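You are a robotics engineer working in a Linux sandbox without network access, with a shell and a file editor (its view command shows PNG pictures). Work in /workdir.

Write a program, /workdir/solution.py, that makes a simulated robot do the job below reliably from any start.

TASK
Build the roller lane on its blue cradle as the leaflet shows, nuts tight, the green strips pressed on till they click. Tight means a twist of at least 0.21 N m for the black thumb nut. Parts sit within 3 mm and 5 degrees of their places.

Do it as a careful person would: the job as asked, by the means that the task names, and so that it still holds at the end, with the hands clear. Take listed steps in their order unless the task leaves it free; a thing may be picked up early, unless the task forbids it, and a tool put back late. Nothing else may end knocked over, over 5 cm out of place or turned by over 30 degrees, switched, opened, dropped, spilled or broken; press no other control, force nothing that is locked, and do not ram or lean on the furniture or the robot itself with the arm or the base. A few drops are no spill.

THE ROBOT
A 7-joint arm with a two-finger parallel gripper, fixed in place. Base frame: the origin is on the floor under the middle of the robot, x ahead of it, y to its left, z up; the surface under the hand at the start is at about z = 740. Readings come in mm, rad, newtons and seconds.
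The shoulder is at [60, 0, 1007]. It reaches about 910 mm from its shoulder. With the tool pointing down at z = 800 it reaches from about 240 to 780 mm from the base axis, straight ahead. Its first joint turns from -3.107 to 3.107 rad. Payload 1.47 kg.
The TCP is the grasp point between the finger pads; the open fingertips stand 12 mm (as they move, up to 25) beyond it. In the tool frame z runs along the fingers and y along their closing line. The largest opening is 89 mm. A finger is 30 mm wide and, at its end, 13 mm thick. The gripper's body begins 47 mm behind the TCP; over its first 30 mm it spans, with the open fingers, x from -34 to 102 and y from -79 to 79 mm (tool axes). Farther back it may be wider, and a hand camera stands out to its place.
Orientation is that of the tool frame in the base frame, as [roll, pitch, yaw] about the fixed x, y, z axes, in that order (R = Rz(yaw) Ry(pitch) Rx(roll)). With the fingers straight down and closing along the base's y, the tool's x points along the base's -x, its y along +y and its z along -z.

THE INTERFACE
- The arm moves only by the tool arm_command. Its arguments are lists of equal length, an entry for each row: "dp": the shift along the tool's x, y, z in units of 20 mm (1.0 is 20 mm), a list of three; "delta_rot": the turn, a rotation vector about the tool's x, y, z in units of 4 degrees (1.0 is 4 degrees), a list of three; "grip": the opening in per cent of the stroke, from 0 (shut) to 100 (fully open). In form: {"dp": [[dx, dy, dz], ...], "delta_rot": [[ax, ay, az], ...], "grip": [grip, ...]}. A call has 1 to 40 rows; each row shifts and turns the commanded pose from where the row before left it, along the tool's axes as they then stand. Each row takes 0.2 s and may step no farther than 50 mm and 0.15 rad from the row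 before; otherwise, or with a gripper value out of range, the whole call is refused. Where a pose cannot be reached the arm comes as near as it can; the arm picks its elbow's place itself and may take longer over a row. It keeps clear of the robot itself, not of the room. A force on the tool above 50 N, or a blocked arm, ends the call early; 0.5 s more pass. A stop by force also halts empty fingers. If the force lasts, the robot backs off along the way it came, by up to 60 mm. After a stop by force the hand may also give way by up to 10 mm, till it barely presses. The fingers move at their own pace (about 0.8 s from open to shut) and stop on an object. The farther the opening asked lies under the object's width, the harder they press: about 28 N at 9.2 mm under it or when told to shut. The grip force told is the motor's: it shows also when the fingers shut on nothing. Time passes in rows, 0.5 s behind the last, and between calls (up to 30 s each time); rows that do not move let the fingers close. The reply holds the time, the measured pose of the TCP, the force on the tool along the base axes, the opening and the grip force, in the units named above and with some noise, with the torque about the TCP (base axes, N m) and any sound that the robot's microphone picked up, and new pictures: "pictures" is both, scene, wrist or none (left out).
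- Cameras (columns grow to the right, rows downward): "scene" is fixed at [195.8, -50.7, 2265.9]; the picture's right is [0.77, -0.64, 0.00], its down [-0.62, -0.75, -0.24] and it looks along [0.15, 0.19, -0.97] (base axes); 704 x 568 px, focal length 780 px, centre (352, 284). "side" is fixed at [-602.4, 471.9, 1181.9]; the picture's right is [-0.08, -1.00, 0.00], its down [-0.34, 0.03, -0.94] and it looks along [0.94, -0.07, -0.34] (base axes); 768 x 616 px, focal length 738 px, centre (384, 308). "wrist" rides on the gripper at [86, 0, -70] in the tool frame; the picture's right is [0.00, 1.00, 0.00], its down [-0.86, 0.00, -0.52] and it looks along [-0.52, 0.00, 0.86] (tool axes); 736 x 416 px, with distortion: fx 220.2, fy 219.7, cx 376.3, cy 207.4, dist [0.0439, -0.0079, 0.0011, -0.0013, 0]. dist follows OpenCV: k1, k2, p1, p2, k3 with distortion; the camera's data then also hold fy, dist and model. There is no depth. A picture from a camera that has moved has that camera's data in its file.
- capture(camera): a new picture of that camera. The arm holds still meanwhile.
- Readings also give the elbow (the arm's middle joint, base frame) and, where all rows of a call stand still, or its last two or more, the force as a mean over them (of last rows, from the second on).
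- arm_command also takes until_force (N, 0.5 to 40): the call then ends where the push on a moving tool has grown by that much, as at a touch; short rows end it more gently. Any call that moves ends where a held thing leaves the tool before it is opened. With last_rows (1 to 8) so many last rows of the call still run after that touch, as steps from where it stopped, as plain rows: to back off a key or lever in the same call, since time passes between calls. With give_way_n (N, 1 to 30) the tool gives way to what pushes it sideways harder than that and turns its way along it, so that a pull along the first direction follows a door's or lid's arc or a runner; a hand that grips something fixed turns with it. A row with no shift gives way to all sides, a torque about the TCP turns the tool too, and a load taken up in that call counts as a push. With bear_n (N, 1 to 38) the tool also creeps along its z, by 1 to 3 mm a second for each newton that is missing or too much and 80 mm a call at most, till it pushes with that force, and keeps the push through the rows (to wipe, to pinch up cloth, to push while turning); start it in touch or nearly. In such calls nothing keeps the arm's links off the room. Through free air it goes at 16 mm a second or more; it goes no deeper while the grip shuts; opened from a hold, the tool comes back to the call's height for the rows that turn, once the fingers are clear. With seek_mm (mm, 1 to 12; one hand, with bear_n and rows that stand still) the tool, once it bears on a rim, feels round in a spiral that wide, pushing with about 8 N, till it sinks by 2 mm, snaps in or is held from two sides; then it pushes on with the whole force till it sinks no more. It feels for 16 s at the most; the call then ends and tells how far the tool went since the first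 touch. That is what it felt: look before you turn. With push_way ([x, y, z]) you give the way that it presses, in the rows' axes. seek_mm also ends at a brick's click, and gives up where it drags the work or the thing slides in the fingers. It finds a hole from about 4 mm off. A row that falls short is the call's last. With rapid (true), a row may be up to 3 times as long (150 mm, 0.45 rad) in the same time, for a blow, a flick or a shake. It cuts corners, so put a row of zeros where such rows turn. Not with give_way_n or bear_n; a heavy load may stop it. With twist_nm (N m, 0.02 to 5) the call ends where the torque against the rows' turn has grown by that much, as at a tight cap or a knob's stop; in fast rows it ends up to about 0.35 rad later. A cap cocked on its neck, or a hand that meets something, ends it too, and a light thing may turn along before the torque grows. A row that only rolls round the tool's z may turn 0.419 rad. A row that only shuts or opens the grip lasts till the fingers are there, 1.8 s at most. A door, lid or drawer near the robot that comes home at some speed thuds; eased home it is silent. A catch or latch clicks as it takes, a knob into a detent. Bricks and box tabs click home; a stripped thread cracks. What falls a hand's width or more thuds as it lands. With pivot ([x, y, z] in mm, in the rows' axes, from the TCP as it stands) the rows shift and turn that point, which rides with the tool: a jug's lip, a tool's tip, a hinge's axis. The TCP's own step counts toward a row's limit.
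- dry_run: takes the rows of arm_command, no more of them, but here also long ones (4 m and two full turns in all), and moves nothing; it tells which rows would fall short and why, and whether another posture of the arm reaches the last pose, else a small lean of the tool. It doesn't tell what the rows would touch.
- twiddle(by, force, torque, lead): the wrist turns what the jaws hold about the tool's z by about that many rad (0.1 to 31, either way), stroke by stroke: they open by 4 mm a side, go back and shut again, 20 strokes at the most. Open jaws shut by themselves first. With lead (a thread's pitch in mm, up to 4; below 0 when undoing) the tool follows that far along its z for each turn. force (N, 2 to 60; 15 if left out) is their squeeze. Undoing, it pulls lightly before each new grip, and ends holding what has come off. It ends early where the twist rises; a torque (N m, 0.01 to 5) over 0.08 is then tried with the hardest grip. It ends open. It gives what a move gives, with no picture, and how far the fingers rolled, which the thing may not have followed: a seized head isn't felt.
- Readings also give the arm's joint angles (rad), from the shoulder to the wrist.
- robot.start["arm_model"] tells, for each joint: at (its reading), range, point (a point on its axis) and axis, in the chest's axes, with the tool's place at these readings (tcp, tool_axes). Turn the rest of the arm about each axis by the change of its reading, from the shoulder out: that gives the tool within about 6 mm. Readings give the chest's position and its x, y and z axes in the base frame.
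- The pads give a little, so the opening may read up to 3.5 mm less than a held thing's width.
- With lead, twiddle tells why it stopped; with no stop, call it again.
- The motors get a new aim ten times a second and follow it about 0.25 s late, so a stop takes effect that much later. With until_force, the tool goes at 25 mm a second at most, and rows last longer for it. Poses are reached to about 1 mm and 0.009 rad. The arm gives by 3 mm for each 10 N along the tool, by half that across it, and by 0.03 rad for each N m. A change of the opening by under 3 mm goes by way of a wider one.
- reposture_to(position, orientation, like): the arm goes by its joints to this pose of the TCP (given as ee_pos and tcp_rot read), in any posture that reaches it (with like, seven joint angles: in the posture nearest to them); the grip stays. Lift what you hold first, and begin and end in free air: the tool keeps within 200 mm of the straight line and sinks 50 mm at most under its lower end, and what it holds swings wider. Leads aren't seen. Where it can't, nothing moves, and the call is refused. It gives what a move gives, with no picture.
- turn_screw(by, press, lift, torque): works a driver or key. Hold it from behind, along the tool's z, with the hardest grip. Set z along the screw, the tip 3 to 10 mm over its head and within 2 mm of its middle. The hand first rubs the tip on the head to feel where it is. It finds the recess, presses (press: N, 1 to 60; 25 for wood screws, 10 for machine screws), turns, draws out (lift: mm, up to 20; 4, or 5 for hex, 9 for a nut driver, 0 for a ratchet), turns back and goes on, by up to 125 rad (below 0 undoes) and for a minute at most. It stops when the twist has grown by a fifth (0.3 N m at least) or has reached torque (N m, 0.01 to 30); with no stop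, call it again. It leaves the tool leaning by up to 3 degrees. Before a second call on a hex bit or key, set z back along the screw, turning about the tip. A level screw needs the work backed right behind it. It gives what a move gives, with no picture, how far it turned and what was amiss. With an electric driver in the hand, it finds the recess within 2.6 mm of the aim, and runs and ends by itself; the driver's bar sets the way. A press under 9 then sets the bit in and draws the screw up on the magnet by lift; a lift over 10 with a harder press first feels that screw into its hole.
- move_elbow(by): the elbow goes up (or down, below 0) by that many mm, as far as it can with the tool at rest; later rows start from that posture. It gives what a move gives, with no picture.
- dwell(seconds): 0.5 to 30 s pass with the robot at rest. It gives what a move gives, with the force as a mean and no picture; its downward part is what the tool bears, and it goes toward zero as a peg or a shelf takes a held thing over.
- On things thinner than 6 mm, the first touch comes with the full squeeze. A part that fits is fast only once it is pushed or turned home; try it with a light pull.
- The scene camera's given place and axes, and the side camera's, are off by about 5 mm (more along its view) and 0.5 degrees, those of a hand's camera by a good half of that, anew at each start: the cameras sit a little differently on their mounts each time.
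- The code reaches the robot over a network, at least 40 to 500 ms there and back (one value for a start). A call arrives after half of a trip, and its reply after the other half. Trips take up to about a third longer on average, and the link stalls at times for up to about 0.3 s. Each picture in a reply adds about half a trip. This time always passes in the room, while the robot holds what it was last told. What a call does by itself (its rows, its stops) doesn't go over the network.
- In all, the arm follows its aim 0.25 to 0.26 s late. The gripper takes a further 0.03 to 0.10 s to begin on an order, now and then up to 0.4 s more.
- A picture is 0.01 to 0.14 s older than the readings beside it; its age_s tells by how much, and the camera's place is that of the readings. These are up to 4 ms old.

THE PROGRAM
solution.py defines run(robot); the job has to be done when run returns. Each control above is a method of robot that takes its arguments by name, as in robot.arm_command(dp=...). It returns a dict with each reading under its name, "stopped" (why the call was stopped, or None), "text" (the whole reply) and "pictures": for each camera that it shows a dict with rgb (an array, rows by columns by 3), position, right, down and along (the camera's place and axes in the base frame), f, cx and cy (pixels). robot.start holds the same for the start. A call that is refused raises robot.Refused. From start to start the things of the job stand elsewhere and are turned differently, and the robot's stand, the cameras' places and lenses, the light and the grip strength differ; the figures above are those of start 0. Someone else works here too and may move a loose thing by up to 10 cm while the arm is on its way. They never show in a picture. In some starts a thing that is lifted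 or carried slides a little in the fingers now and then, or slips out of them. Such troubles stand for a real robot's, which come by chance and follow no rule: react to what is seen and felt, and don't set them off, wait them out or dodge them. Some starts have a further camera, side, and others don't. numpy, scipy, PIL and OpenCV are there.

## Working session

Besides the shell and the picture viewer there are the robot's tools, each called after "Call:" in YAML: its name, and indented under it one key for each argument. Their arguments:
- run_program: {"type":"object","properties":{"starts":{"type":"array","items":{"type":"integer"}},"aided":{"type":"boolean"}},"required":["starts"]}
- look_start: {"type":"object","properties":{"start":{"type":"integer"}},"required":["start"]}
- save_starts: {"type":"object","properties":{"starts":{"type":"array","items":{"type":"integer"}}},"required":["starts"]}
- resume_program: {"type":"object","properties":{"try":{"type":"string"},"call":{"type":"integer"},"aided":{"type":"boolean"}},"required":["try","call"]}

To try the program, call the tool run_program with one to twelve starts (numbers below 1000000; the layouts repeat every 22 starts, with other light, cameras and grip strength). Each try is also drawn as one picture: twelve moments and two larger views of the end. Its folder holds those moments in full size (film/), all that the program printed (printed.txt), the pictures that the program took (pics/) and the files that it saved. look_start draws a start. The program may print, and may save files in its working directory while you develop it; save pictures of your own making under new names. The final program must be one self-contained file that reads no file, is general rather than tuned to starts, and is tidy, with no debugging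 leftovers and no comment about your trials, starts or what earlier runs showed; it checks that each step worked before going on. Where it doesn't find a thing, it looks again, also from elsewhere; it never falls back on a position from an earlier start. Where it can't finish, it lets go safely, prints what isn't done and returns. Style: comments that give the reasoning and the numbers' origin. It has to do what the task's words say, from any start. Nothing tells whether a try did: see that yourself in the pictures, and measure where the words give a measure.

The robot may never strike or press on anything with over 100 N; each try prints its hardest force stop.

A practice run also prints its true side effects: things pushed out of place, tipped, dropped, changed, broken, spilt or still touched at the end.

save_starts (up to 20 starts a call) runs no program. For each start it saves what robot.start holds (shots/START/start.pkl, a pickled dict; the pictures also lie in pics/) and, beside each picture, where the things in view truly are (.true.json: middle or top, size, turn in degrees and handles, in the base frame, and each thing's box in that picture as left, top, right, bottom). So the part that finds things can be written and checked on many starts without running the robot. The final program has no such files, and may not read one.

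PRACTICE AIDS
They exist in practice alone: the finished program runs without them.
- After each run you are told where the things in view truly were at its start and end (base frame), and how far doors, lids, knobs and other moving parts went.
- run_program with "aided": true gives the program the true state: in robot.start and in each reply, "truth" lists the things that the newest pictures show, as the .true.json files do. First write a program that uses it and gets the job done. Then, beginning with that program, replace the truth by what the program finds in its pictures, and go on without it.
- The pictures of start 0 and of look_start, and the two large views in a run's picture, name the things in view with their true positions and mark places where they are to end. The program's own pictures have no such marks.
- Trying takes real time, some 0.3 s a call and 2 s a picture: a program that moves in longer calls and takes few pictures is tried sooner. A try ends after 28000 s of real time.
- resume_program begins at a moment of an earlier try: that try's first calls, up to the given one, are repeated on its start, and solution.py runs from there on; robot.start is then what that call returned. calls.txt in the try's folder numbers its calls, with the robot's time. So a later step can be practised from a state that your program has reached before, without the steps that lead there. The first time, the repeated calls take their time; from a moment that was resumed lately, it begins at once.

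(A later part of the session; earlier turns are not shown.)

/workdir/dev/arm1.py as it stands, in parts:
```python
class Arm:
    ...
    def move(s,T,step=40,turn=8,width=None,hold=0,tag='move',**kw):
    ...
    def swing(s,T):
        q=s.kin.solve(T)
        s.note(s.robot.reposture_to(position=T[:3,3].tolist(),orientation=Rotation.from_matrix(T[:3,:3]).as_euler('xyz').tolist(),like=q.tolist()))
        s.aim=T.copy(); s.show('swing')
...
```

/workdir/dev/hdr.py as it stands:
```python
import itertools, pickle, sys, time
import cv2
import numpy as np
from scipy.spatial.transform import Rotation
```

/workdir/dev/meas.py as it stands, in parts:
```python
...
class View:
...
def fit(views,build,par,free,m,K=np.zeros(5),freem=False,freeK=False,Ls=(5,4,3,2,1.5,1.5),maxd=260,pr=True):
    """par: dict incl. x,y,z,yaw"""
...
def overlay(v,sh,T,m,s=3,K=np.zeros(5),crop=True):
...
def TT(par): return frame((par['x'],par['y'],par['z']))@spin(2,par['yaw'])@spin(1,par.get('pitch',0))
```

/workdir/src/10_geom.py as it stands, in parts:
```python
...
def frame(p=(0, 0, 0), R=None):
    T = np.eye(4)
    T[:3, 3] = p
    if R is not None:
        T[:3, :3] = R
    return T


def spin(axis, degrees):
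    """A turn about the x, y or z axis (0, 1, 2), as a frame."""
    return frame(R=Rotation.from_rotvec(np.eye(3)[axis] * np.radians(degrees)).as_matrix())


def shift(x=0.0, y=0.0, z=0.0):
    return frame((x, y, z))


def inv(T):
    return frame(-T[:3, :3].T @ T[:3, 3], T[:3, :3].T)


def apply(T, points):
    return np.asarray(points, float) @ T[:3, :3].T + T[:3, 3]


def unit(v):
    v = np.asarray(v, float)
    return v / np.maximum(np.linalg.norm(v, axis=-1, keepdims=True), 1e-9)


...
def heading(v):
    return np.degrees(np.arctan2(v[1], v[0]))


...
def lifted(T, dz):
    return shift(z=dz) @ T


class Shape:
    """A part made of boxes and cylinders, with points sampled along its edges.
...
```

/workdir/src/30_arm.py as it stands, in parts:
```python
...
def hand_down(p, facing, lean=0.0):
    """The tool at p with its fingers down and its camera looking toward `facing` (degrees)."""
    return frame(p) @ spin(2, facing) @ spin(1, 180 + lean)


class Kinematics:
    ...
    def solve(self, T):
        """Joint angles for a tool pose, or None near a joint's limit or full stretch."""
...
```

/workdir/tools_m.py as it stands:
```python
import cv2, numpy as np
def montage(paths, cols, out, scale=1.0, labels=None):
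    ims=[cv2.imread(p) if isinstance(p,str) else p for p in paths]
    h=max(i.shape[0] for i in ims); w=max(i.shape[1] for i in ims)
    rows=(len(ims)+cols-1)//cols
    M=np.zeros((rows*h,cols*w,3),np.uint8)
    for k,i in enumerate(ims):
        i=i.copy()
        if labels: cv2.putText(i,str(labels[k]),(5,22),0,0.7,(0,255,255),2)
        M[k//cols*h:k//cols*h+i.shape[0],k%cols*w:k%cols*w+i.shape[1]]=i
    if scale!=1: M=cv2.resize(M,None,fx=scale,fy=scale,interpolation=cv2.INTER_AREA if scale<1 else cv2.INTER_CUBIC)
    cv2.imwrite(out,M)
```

Call:
resume_program:
  try: "008_start0"
  call: 219
  aided: true

```text
start 0: the program ran to its end; ended at 570 s after 103 calls; force stops 0; side effects: lane strip is still touched; picture: runs/010_start0/film.png
truly, at the start (base frame, mm): blue lane cradle middle [387.0, 235.0, 757.0], turned -45.0 degrees; slotted rail middle [467.0, 368.0, 757.0], turned -45.0 degrees; slotted rail middle [524.0, 417.0, 757.0], turned 131.0 degrees; white roller middle [57.0, 564.0, 751.0], turned 73.0 degrees; white roller middle [70.0, 427.0, 751.0], turned 136.0 degrees; white roller middle [298.0, 518.0, 762.0], turned 45.0 degrees; white roller middle [233.0, 583.0, 762.0], turned 45.0 degrees; red brake roller middle [154.0, 692.0, 751.0], turned 0.0 degrees; white roller middle [249.0, 371.0, 751.0], turned -91.0 degrees; white roller middle [200.0, 616.0, 762.0], turned 45.0 degrees; red brake roller middle [360.0, 637.0, 751.0], turned 65.0 degrees; yellow end stop middle [584.0, 134.0, 782.0], turned -46.0 degrees; green guide strip middle [755.0, -68.0, 751.0], turned -125.0 degrees; green guide strip middle [762.0, 77.0, 751.0], turned 49.0 degrees; black thumb nut middle [627.0, 205.0, 762.0],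 turned 126.0 degrees; black thumb nut middle [497.0, 32.0, 762.0], turned 39.0 degrees
truly, at the end (base frame, mm): blue lane cradle middle [387.0, 235.0, 757.0], turned -45.0 degrees; slotted rail middle [410.0, 312.0, 773.0], turned -45.0 degrees; slotted rail middle [310.0, 212.0, 773.0], turned 135.0 degrees; white roller middle [57.0, 564.0, 751.0], turned 73.0 degrees; white roller middle [79.0, 414.0, 751.0], turned 133.0 degrees; white roller middle [261.0, 361.0, 777.0], turned 45.0 degrees; white roller middle [289.0, 333.0, 777.0], turned 45.0 degrees; red brake roller middle [154.0, 692.0, 751.0], turned 0.0 degrees; white roller middle [249.0, 371.0, 751.0], turned -92.0 degrees; white roller middle [201.0, 617.0, 762.0], turned 45.0 degrees; red brake roller middle [360.0, 637.0, 751.0], turned 65.0 degrees; yellow end stop middle [584.0, 134.0, 782.0], turned -46.0 degrees; green guide strip middle [755.0, -68.0, 751.0], turned -125.0 degrees; green guide strip middle [398.0, 296.0, 804.0], turned -45.0 degrees; black thumb nut middle [234.0, 276.0, 781.0], turned 102.0 degrees; black thumb nut middle [375.0, 135.0, 783.0], turned -20.0 degrees
3, -2.26, 9.06]']
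554.2 move p=[397.8, 295.2, 815.8] e=[ 0.1 -0.3 -4.8] [ 0.09 -0.   -0.04] F=[-3.4, -3.5, 11.9] M=[-0.07, 0.12, -0.05] w=10.2 g=27.9 q7=1.504 ['mean force: [-3.54, -3.05, 11.35]']
555.4 move p=[397.8, 295.2, 815.8] e=[ 0.1 -0.3 -5.8] [ 0.09 -0.   -0.04] F=[-5.1, -4.6, 15.3] M=[-0.17, 0.09, -0.03] w=10.2 g=28.3 q7=1.506 ['mean force: [-4.95, -4.41, 15.04]']
3 above seat -2.2000000000000455 None
   truth strip down green guide strip [ 3.4 49.8 55. ] -45.0 0 [784.0, 806.0]
558.0 move p=[397.9, 295.5, 827.4] e=[-0.1 -0.6  0.6] [ 0.09 -0.   -0.15] F=[0.5, -0.8, -0.6] M=[0.0, -0.01, 0.01] w=10.2 g=27.9 q7=1.503 []
559.0 jaws p=[397.9, 295.5, 827.5] e=[-0.1 -0.6  0.5] [0.09 0.   0.3 ] F=[-0.1, 0.3, -0.3] M=[-0.03, 0.0, -0.01] w=19.9 g=0.0 q7=1.511 ['mean force: [0.21, 0.02, -0.37]']
   truth strip free green guide strip [ 2.7 49.1 56. ] -45.0 0 [785.0, 807.0]
560.1 jaws p=[397.8, 295.4, 827.4] e=[-0.1 -0.5  0.6] [0.09 0.   0.3 ] F=[-0.3, 0.1, 0.3] M=[-0.01, -0.01, 0.05] w=10.1 g=28.3 q7=1.511 ['mean force: [-0.23, -0.04, 0.04]']
561.3 move p=[397.6, 295.4, 828.2] e=[-0.2 -0.3  0.8] [0.09 0.   0.25] F=[-0.7, 0.5, 0.2] M=[0.0, 0.02, 0.03] w=10.1 g=28.0 q7=1.511 ['mean force: [-0.17, -0.27, -0.09]']
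562.5 move p=[397.2, 294.8, 829.1] e=[-0.1  0.4  0.9] [0.09 0.   0.36] F=[-0.1, 0.6, -0.6] M=[0.0, 0.01, -0.02] w=10.1 g=27.9 q7=1.511 ['mean force: [0.52, 0.53, -0.78]']
563.7 move p=[397.3, 294.7, 830.1] e=[0.1 0.4 0.9] [0.09 0.   0.36] F=[0.4, 0.6, -0.8] M=[-0.02, 0.02, -0.02] w=10.1 g=27.8 q7=1.511 ['mean force: [-0.01, -0.11, -0.12]']
564.9 move p=[397.3, 294.8, 832.1] e=[ 0.   0.3 -0.1] [0.09 0.   0.36] F=[0.0, 0.4, -1.1] M=[-0.02, 0.03, 0.01] w=10.1 g=28.2 q7=1.511 ['mean force: [-0.25, 0.03, -0.19]']
566.0 move p=[397.3, 294.9, 832.8] e=[-0.1  0.2  0.2] [0.09 0.   0.36] F=[0.1, 0.0, -1.2] M=[0.03, 0.0, 0.04] w=10.1 g=27.7 q7=1.511 ['mean force: [0.07, 0.27, -0.63]']
567.2 move p=[397.4, 294.9, 833.5] e=[0.  0.1 0.5] [0.09 0.   0.36] F=[-0.6, -0.5, -0.3] M=[0.04, 0.05, 0.02] w=10.1 g=28.1 q7=1.511 ['mean force: [0.06, -0.48, -0.49]']
568.4 move p=[398.0, 295.7, 834.1] e=[-0.1 -0.8  0.9] [0.09 0.   0.36] F=[0.9, 0.1, -1.4] M=[0.0, -0.02, 0.0] w=10.1 g=28.3 q7=1.511 ['mean force: [-0.16, 0.51, -0.36]']
569.6 move p=[397.9, 295.7, 835.0] e=[-0.2 -0.8  1. ] [0.09 0.   0.36] F=[0.6, -0.9, -0.5] M=[0.0, 0.02, -0.04] w=10.1 g=27.8 q7=1.511 ['mean force: [0.16, 0.13, -0.99]']
   truth strip pulled green guide strip [ 2.7 50.6 64. ] -45.0 0 [793.0, 815.0]
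```

```bash
cd /workdir; sed -e 's/ e=\[[^]]*\] *\[[^]]*\]//' -e 's/ q7=[-0-9.]*//' -e 's/ F=.* w=/ w=/' runs/010_start0/printed.txt | grep -v "^[0-9.]* move.*\[\]" | cut -c1-150 | sed -n '1,3p;8,22p;66,86p'
```

```text
   truth strip over green guide strip [12.6 49.1 65. ] -45.0 0 [794.0, 816.0]
455.7 move p=[404.2, 288.2, 826.4] w=10.2 g=28.1 ['mean force: [0.13, -0.06, -0.52]']
456.9 move p=[404.3, 288.3, 826.5] w=10.2 g=28.1 ['mean force: [-0.04, -0.02, -0.59]']
462.8 move p=[404.1, 288.3, 820.9] w=10.2 g=28.3 ['mean force: [0.09, -0.25, -0.57]']
464.0 move p=[404.3, 288.3, 819.4] w=10.2 g=27.6 ['mean force: [-0.39, 0.2, -0.67]']
465.2 move p=[403.6, 289.0, 819.3] w=10.2 g=27.8 ['mean force: [-0.36, -0.25, -0.72]']
466.4 move p=[404.3, 288.8, 817.9] w=10.2 g=28.3 ['mean force: [-1.09, -0.32, -0.53]']
467.6 move p=[404.4, 288.7, 817.5] w=10.2 g=27.9 ['mean force: [-0.24, -0.79, 1.3]']
468.8 move p=[404.3, 288.9, 817.5] w=10.2 g=28.0 ['mean force: [-0.06, -2.31, 4.44]']
470.0 move p=[404.3, 288.9, 817.5] w=10.2 g=28.0 ['mean force: [-2.18, -2.17, 6.56]']
471.2 move p=[404.3, 288.9, 817.5] w=10.2 g=27.7 ['mean force: [-2.78, -2.52, 8.6]']
472.4 move p=[404.3, 288.9, 817.5] w=10.2 g=28.0 ['mean force: [-3.31, -3.16, 10.34]']
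473.6 move p=[404.3, 288.9, 817.5] w=10.2 g=27.9 ['mean force: [-4.72, -4.07, 12.53]']
474.7 move p=[404.4, 288.9, 817.5] w=10.2 g=28.1 ['mean force: [-4.55, -4.03, 12.83]']
475.9 move p=[404.4, 289.0, 817.5] w=10.2 g=27.8 ['mean force: [-5.77, -4.92, 16.34]']
12 above seat -0.5 None
   truth strip down green guide strip [11.8 49.8 55. ] -45.0 0 [784.0, 806.0]
   truth strip over green guide strip [ 8.3 50.6 66. ] -45.0 0 [794.0, 817.0]
   truth strip down green guide strip [ 4.8 49.8 55. ] -45.0 0 [784.0, 806.0]
   truth strip over green guide strip [ 3.4 49.8 67. ] -45.0 0 [796.0, 818.0]
535.2 move p=[397.6, 294.8, 826.8] w=10.2 g=27.2 ['mean force: [0.17, 0.66, -0.64]']
536.4 move p=[397.6, 294.7, 825.6] w=10.2 g=28.1 ['mean force: [0.06, 0.11, -0.38]']
537.5 move p=[397.7, 294.7, 824.4] w=10.2 g=27.8 ['mean force: [0.34, 0.07, -0.51]']
538.7 move p=[397.7, 294.9, 823.4] w=10.2 g=27.6 ['mean force: [-0.19, -0.03, -0.71]']
539.9 move p=[398.4, 295.6, 822.1] w=10.2 g=27.9 ['mean force: [0.07, 0.05, -0.76]']
541.1 move p=[398.3, 295.6, 821.2] w=10.2 g=27.6 ['mean force: [0.08, 0.07, -0.15]']
542.3 move p=[398.0, 295.3, 820.9] w=10.2 g=28.0 ['mean force: [-0.18, -0.03, -0.29]']
543.5 move p=[397.8, 295.1, 819.5] w=10.2 g=27.9 ['mean force: [-0.26, -0.09, -0.17]']
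544.7 move p=[397.9, 295.2, 818.2] w=10.2 g=27.6 ['mean force: [0.32, -0.21, -0.5]']
545.9 move p=[398.0, 295.0, 817.0] w=10.2 g=27.5 ['mean force: [-0.15, -0.07, -0.31]']
547.1 move p=[398.0, 295.1, 817.0] w=10.2 g=28.0 ['mean force: [-0.16, -0.09, -1.06]']
548.3 move p=[397.6, 295.0, 815.9] w=10.2 g=27.8 ['mean force: [-0.09, 0.14, -0.34]']
549.5 move p=[397.7, 295.1, 815.8] w=10.2 g=28.2 ['mean force: [-0.24, -0.51, 2.53]']
550.7 move p=[397.7, 295.1, 815.8] w=10.2 g=28.0 ['mean force: [-1.2, -0.96, 4.66]']
551.9 move p=[397.7, 295.1, 815.8] w=10.2 g=28.2 ['mean force: [-1.74, -1.84, 6.61]']
553.0 move p=[397.8, 295.1, 815.8] w=10.2 g=27.3 ['mean force: [-2.73, -2.26, 9.06]']
554.2 move p=[397.8, 295.2, 815.8] w=10.2 g=27.9 ['mean force: [-3.54, -3.05, 11.35]']
555.4 move p=[397.8, 295.2, 815.8] w=10.2 g=28.3 ['mean force: [-4.95, -4.41, 15.04]']
3 above seat -2.2000000000000455 None
```

```bash
cd /workdir; export OMP_NUM_THREADS=1 OPENBLAS_NUM_THREADS=1; python -c "
import pickle,cv2,numpy as np
from tools_m import montage
s=pickle.load(open('shots/0/start.pkl','rb'))
V=pickle.load(open('runs/006_start0/views.pkl','rb'))
g=lambda p:(255*(p['rgb'][...,::-1]/255)**0.7).astype(np.uint8)
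montage([g(s['pictures']['side']),g(s['pictures']['scene'])]+[g(V[i]['pic']) for i in (40,42,44,46)],2,'tmp/a.png',1.0)
"; cat dev/ortho.py | head -30
```

```text
import numpy as np, cv2, pickle
from scipy.spatial.transform import Rotation as Rot
def cam(v,d=np.zeros(6)):
    p=v['pic']; R=np.array([p['right'],p['down'],p['along']]).T
    R=Rot.from_matrix(R).as_matrix()
    return np.array(p['position'])+R@d[:3], R@Rot.from_rotvec(d[3:]).as_matrix()
def proj(v,X,d=np.zeros(6)):
    c,R=cam(v,d); p=v['pic']; Y=(X-c)@R
    x,y=Y[...,0]/Y[...,2],Y[...,1]/Y[...,2]; r=x*x+y*y; k1,k2,p1,p2,k3=p['dist']
    g=1+k1*r+k2*r*r
    u=x*g+2*p1*x*y+p2*(r+2*x*x); w=y*g+p1*(r+2*y*y)+2*p2*x*y
    o=np.stack([u*p['f']+p['cx'],w*p['fy']+p['cy']],-1); o[(r>4)|(Y[...,2]<0)]=-99
    return o
def ortho(v,O,A,B,ra,rb,s,d=np.zeros(6),grid=10):
    a=np.arange(ra[0],ra[1],1/s); b=np.arange(rb[1],rb[0],-1/s)
    X=O+a[None,:,None]*A+b[:,None,None]*B
    uv=proj(v,X,d).astype(np.float32)
    im=cv2.remap(np.ascontiguousarray(v['pic']['rgb'][...,::-1]),uv[...,0],uv[...,1],cv2.INTER_CUBIC)
    im=(255*(im/255.)**0.7).astype(np.uint8)
    ov=im.copy()
    for x in range(int(np.ceil(ra[0]/grid))*grid,ra[1],grid):
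        u=int(round((x-ra[0])*s)); cv2.line(ov,(u,0),(u,im.shape[0]),(255,255,255),1); cv2.putText(im,str(x),(u+1,12),0,0.38,(0,255,255),1)
    for y in range(int(np.ceil(rb[0]/grid))*grid,rb[1],grid):
        u=int(round((rb[1]-y)*s)); cv2.line(ov,(0,u),(im.shape[1],u),(255,255,255),1); cv2.putText(im,str(y),(0,u-2),0,0.38,(0,255,255),1)
    return cv2.addWeighted(im,0.75,ov,0.25,0)
```

View /workdir/tmp/a.png

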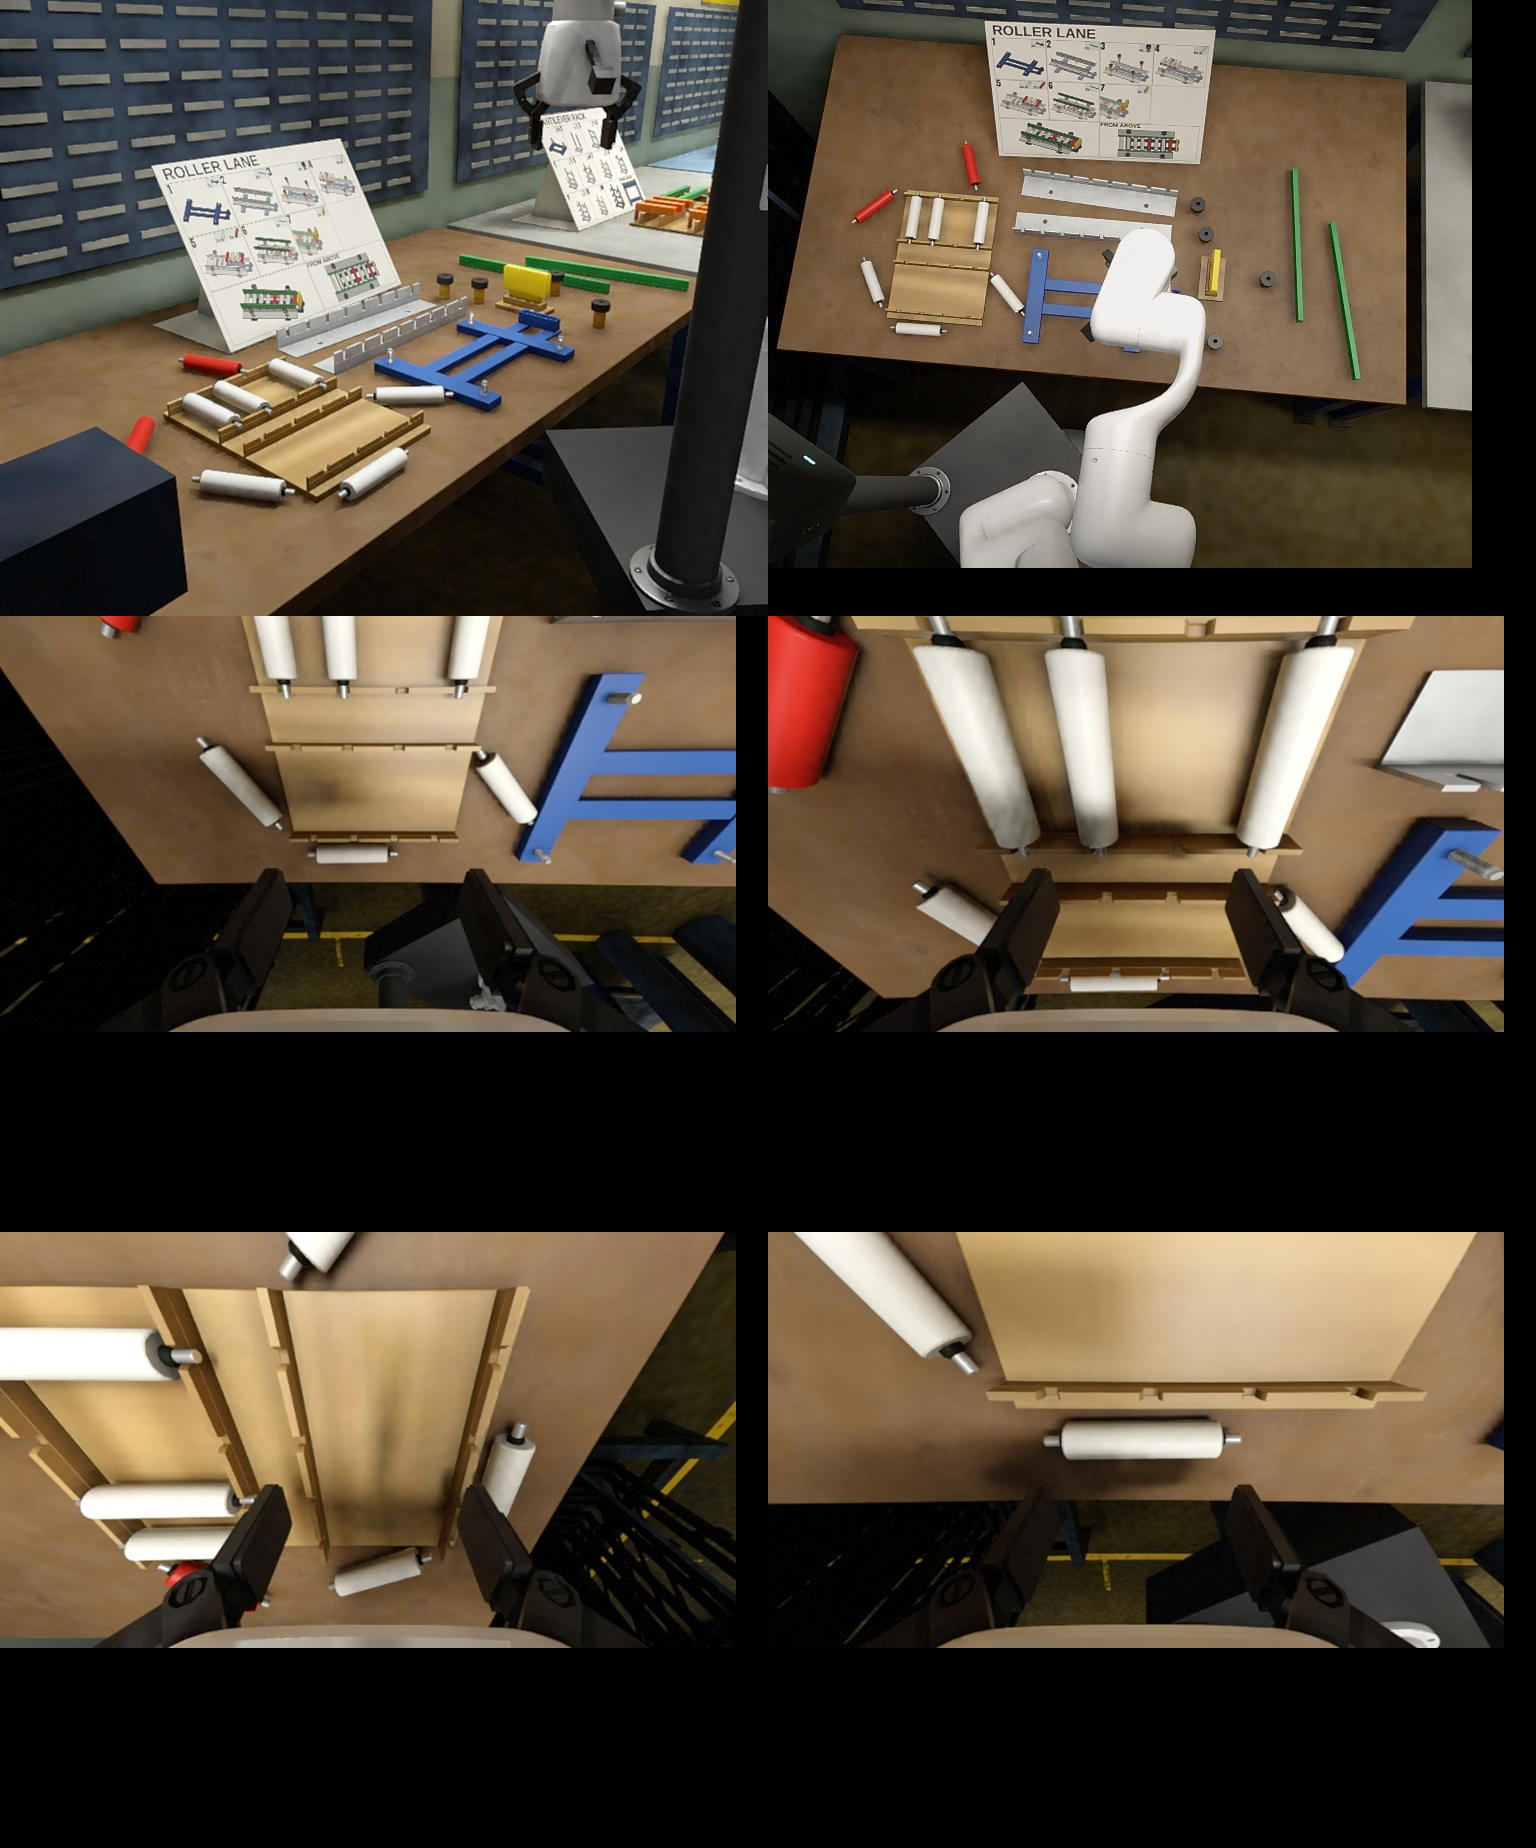

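```bash
cd /workdir; export OMP_NUM_THREADS=1 OPENBLAS_NUM_THREADS=1; cat > dev/m3.py <<'E'
exec(open('dev/meas.py').read())
C=frame((360.4,262.1,740))@spin(2,-44.96)
s=pickle.load(open('shots/0/start.pkl','rb'))
def ray(p,uv): return np.array(p['position']),unit(np.array(p['right'])*(uv[0]-p['cx'])+np.array(p['down'])*(uv[1]-p['cy'])+np.array(p['along'])*p['f'])
def tri(rs):
    A=sum(np.eye(3)-np.outer(d,d) for o,d in rs); b=sum((np.eye(3)-np.outer(d,d))@o for o,d in rs); return np.linalg.solve(A,b)
for a,b in zip([(152,166),(342,139),(401,290),(229,351)],[(217,21),(447,30),(432,163),(231,155)]):
    print(apply(inv(C),tri([ray(s['pictures']['side'],a),ray(s['pictures']['scene'],b)])).round())
V=[View(v) for v in pickle.load(open('runs/006_start0/views.pkl','rb'))]
m=np.r_[1.22,-1.75,-0.82,np.radians([0.081,-0.039,-0.179])]
def tray(p): return Shape('tan',boxes=[(-p['a'],p['a'],-p['b'],p['b'],0,p['h'])]+[(-p['a'],p['a'],y-p['t'],y+p['t'],p['h'],p['H']) for y in (-p['y1'],-p['y2'],p['y2'],p['y1'])])
t=apply(C,[-287.5,70,0])
print(apply(inv(C),[[298,518,762],[233,583,762],[200,616,762]]))
p=dict(x=t[0],y=t[1],z=740,yaw=-45,a=94,b=133,h=8,H=25,t=2.5,y1=124,y2=21)
ims=[overlay(V[i],tray(p),TT(p),m,s=2,crop=False) for i in (40,41,43,44)]
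for k in range(2): p,_,_=fit(V[40:48],tray,p,['x','y','yaw','a','b','h','H','t','y1','y2'],m,Ls=(8,6,5,4,3,2,1.5) if k==0 else (3,2,1.5))
print(apply(inv(C),[p['x'],p['y'],740]))
montage([overlay(V[i],tray(p),TT(p),m,s=2,crop=False) for i in (40,44)],1,'tmp/a.png',1.0)
E
python dev/m3.py
```

```text
[-215.  446.  264.]
[206. 462. 264.]
[215. 321. -11.]
[-210.  298.    5.]
[[-224.97651163  136.98225876   22.        ]
 [-316.90037078  137.04643373   22.        ]
 [-363.56940697  137.07901487   22.        ]]
n 1049 mad 0.296 x=206.00(0.03) y=514.90(0.03) yaw=-45.01(0.01) a=96.20(0.06) b=129.12(3.00) h=2.27(0.07) H=26.65(0.02) t=2.48(0.01) y1=121.90(0.02) y2=21.98(0.01)
n 1043 mad 0.296 x=206.00(0.03) y=514.89(0.03) yaw=-45.01(0.01) a=96.22(0.06) b=129.13(3.00) h=2.24(0.07) H=26.65(0.02) t=2.48(0.01) y1=121.89(0.02) y2=21.98(0.01)
[-287.87966798   69.77609394    0.        ]
```

View /workdir/tmp/a.png

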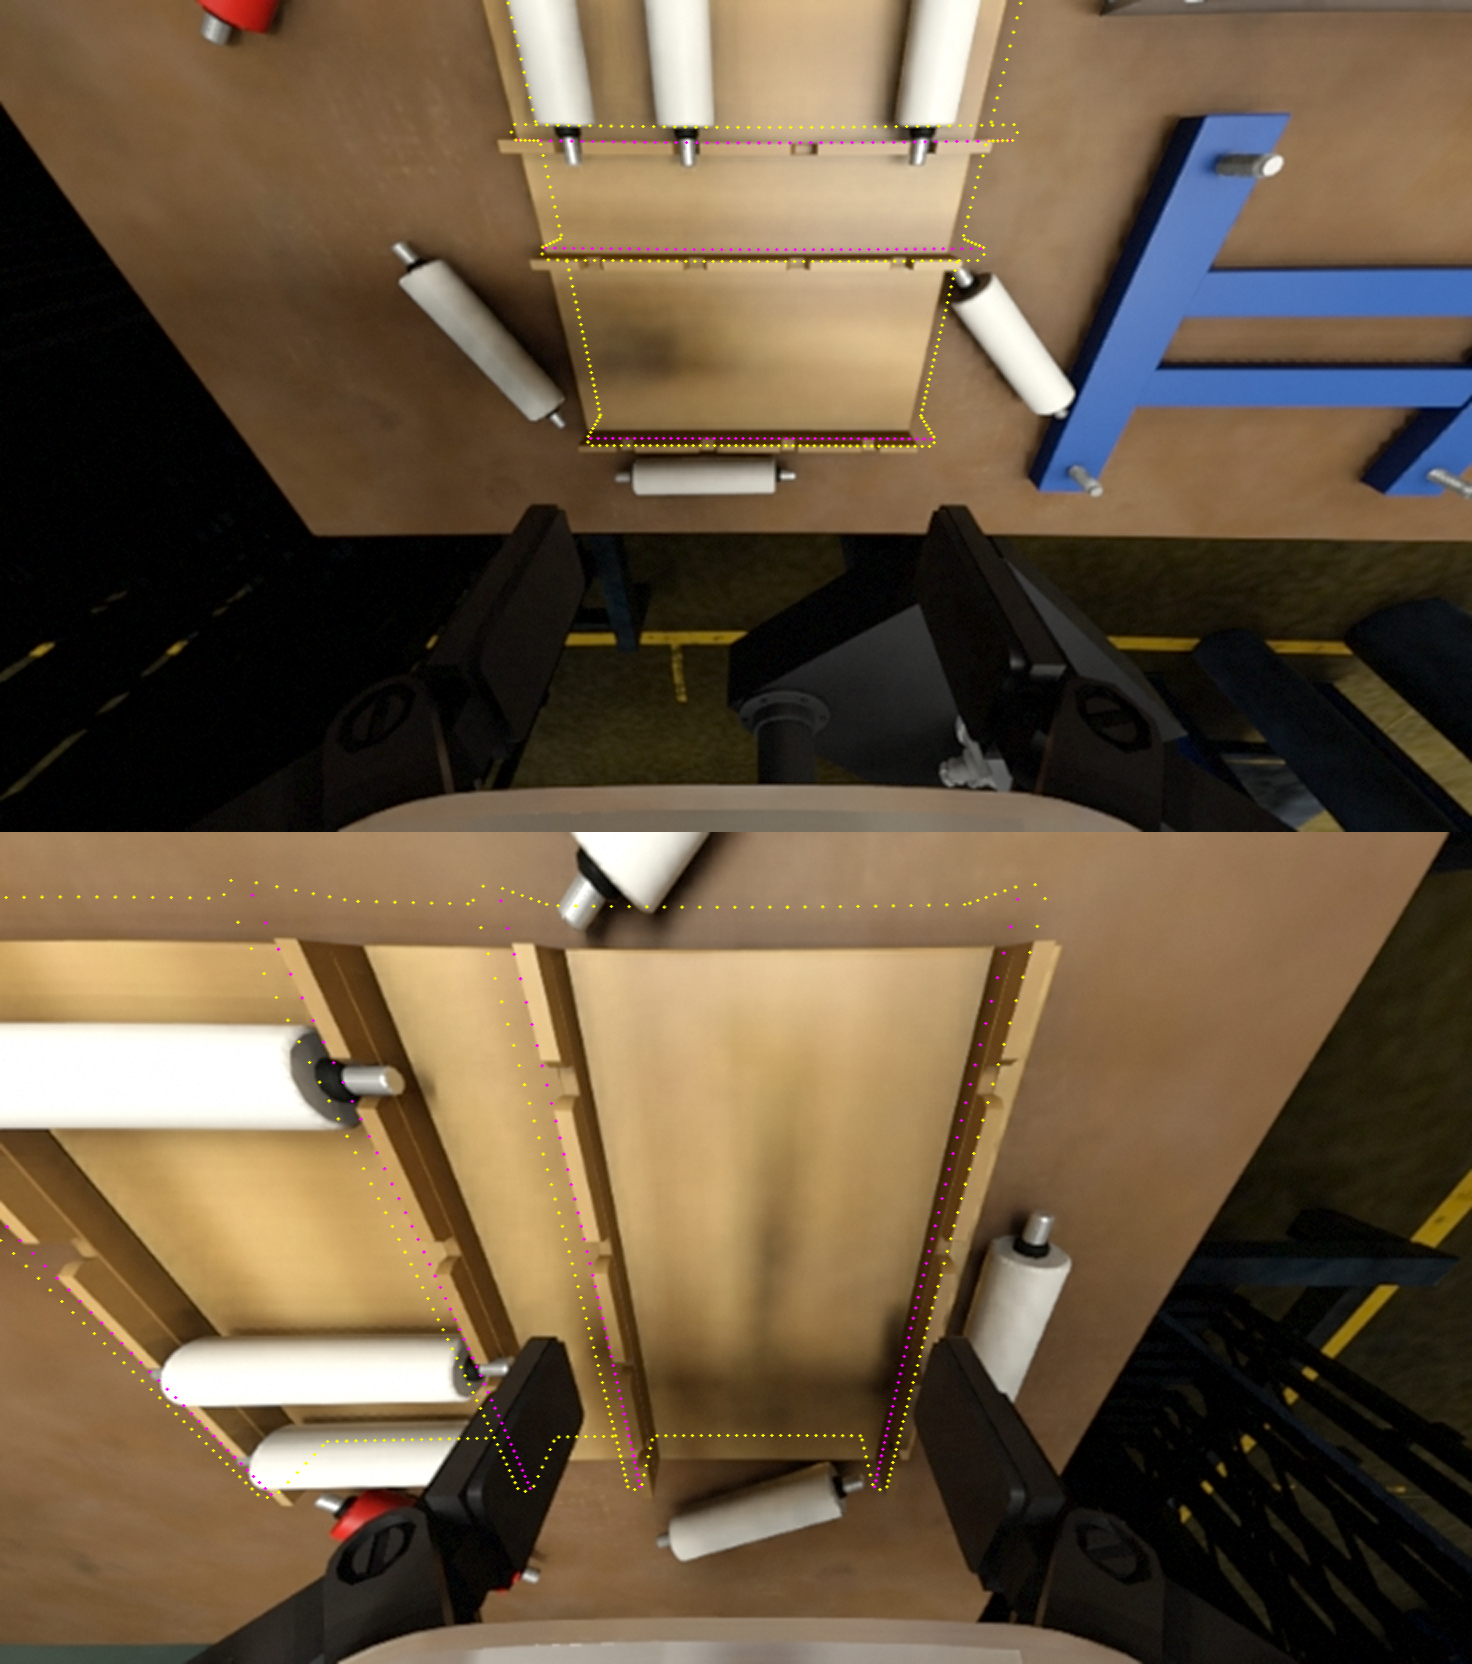

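```bash
cd /workdir; export OMP_NUM_THREADS=1 OPENBLAS_NUM_THREADS=1; sed -i 's/t=apply(C,\[-287.5,70,0\])/t=apply(C,[-294.2,65,0])/; s/a=94,b=133,h=8,H=25,t=2.5,y1=124,y2=21/a=96,b=134,h=7,H=26.5,t=2.5,y1=122,y2=22/; s/Ls=(8,6,5,4,3,2,1.5)/Ls=(3,3,3,2,1.5)/' dev/m3.py
cat >> dev/m3.py <<'E'
def holder(p): return Shape('tan',boxes=[(-p['a'],p['a'],-p['b'],p['b'],0,p['h']),(-p['c'],p['c'],-p['d'],p['d'],p['h'],p['H'])])
q=dict(x=584,y=134,z=740,yaw=-46,a=26,b=45,h=6,c=11,d=36,H=22)
for k in range(2): q,_,_=fit(V[28:33],holder,q,['x','y','a','b','h','c','d','H'],m,Ls=(6,5,4,3,2,1.5))
montage([overlay(V[44],tray(p),TT(p),m,s=1,crop=False)]+[overlay(V[i],holder(q),TT(q),m,s=2.5) for i in range(28,33)],3,'tmp/a.png',0.8)
E
python dev/m3.py | tail -5
```

```text
n 1959 mad 0.254 x=197.88(0.01) y=516.69(0.01) yaw=-44.96(0.01) a=95.01(0.01) b=134.73(0.02) h=9.67(0.02) H=26.59(0.02) t=2.01(0.01) y1=121.89(0.01) y2=21.95(0.01)
n 1957 mad 0.254 x=197.88(0.01) y=516.69(0.01) yaw=-44.96(0.01) a=95.01(0.01) b=134.73(0.02) h=9.67(0.02) H=26.59(0.02) t=2.01(0.01) y1=121.89(0.01) y2=21.95(0.01)
[-294.89746419   65.30388137    0.        ]
n 385 mad 0.222 x=583.50(0.03) y=134.13(0.03) a=24.78(0.03) b=44.79(0.04) h=8.71(0.06) c=10.68(0.06) d=37.75(0.09) H=23.67(0.09)
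n 382 mad 0.213 x=583.50(0.03) y=134.13(0.03) a=24.78(0.03) b=44.79(0.04) h=8.71(0.06) c=10.67(0.06) d=37.76(0.09) H=23.66(0.09)
```

View /workdir/tmp/a.png

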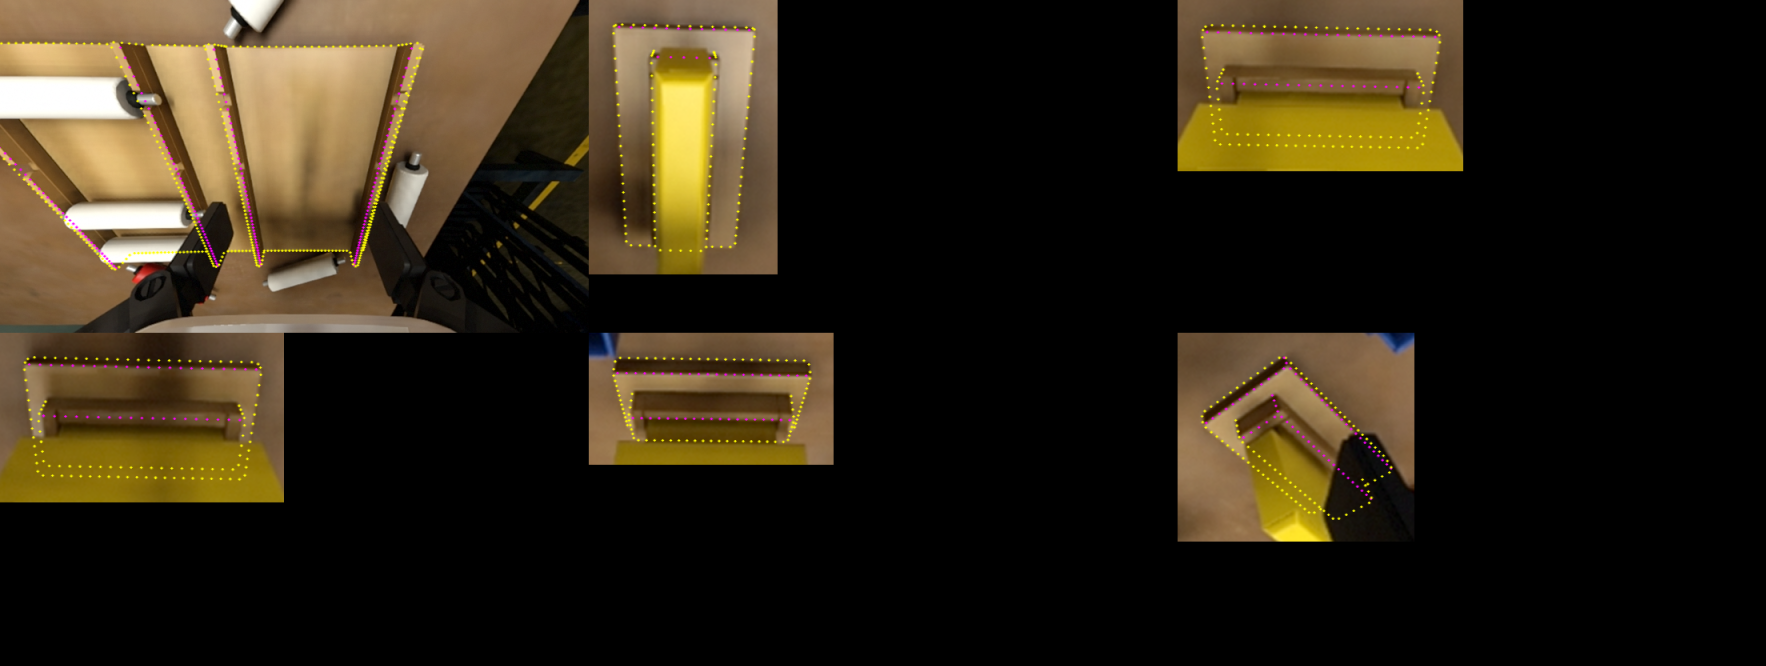

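```bash
cd /workdir; export OMP_NUM_THREADS=1 OPENBLAS_NUM_THREADS=1
cat > dev/t4.py <<'E'
def camera_at(p,facing,lean):
    T=hand_down((0,0,0),facing,lean); T[:3,3]=np.array(p)-T[:3,:3]@[86,0,-70]; return T
def run(robot):
    a=Arm(robot); a.show=lambda t:None
    cr=[t for t in robot.start['truth'] if 'cradle' in t['name']]
    C=frame((*cr[0]['centre'][:2],740))@spin(2,cr[0]['yaw'])@shift(x=-37)
    S=a.kin.shoulder; b0=heading(C[:3,3]-S); V=[]
    def go(T,tag):
        if a.kin.solve(T) is None: print('no ik',tag); return
        a.swing(T); r=robot.capture(camera='wrist')
        V.append(dict(tag=tag,p=a.pose[:3,3],R=a.pose[:3,:3],w=a.width,pic=r['pictures']['wrist'],truth=r.get('truth'),t=a.r['t']))
    a.move(lifted(a.aim,max(0,1060-a.aim[2,3])),width=0)
    for r,h,lean,bs in [(400,330,15,(-60,-30,0,30,60)),(660,380,22,(50,25,0,-25,-50))]:
        for b in bs:
            b+=b0; go(camera_at((S[0]+r*np.cos(np.radians(b)),S[1]+r*np.sin(np.radians(b)),740+h),b+180,lean),'survey')
    for dy,lean,d in [(-130,0,200),(-70,25,230),(0,-10,200),(70,25,230),(130,0,200)]:
        T=hand_down((0,0,0),b0+180+dy,lean); w=T[:3,:3]@[-np.sin(0.25),0,np.cos(0.25)]
        go(camera_at(apply(C,[20,0,16])-d*w,b0+180+dy,lean),'calib')
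    pickle.dump(dict(start={k:v for k,v in robot.start.items()},views=V),open('views.pkl','wb'))
    print('t',a.r['t'])
E
cat dev/hdr.py src/10_geom.py src/30_arm.py dev/arm1.py dev/t4.py > solution.py
```

```text
(no output)
```

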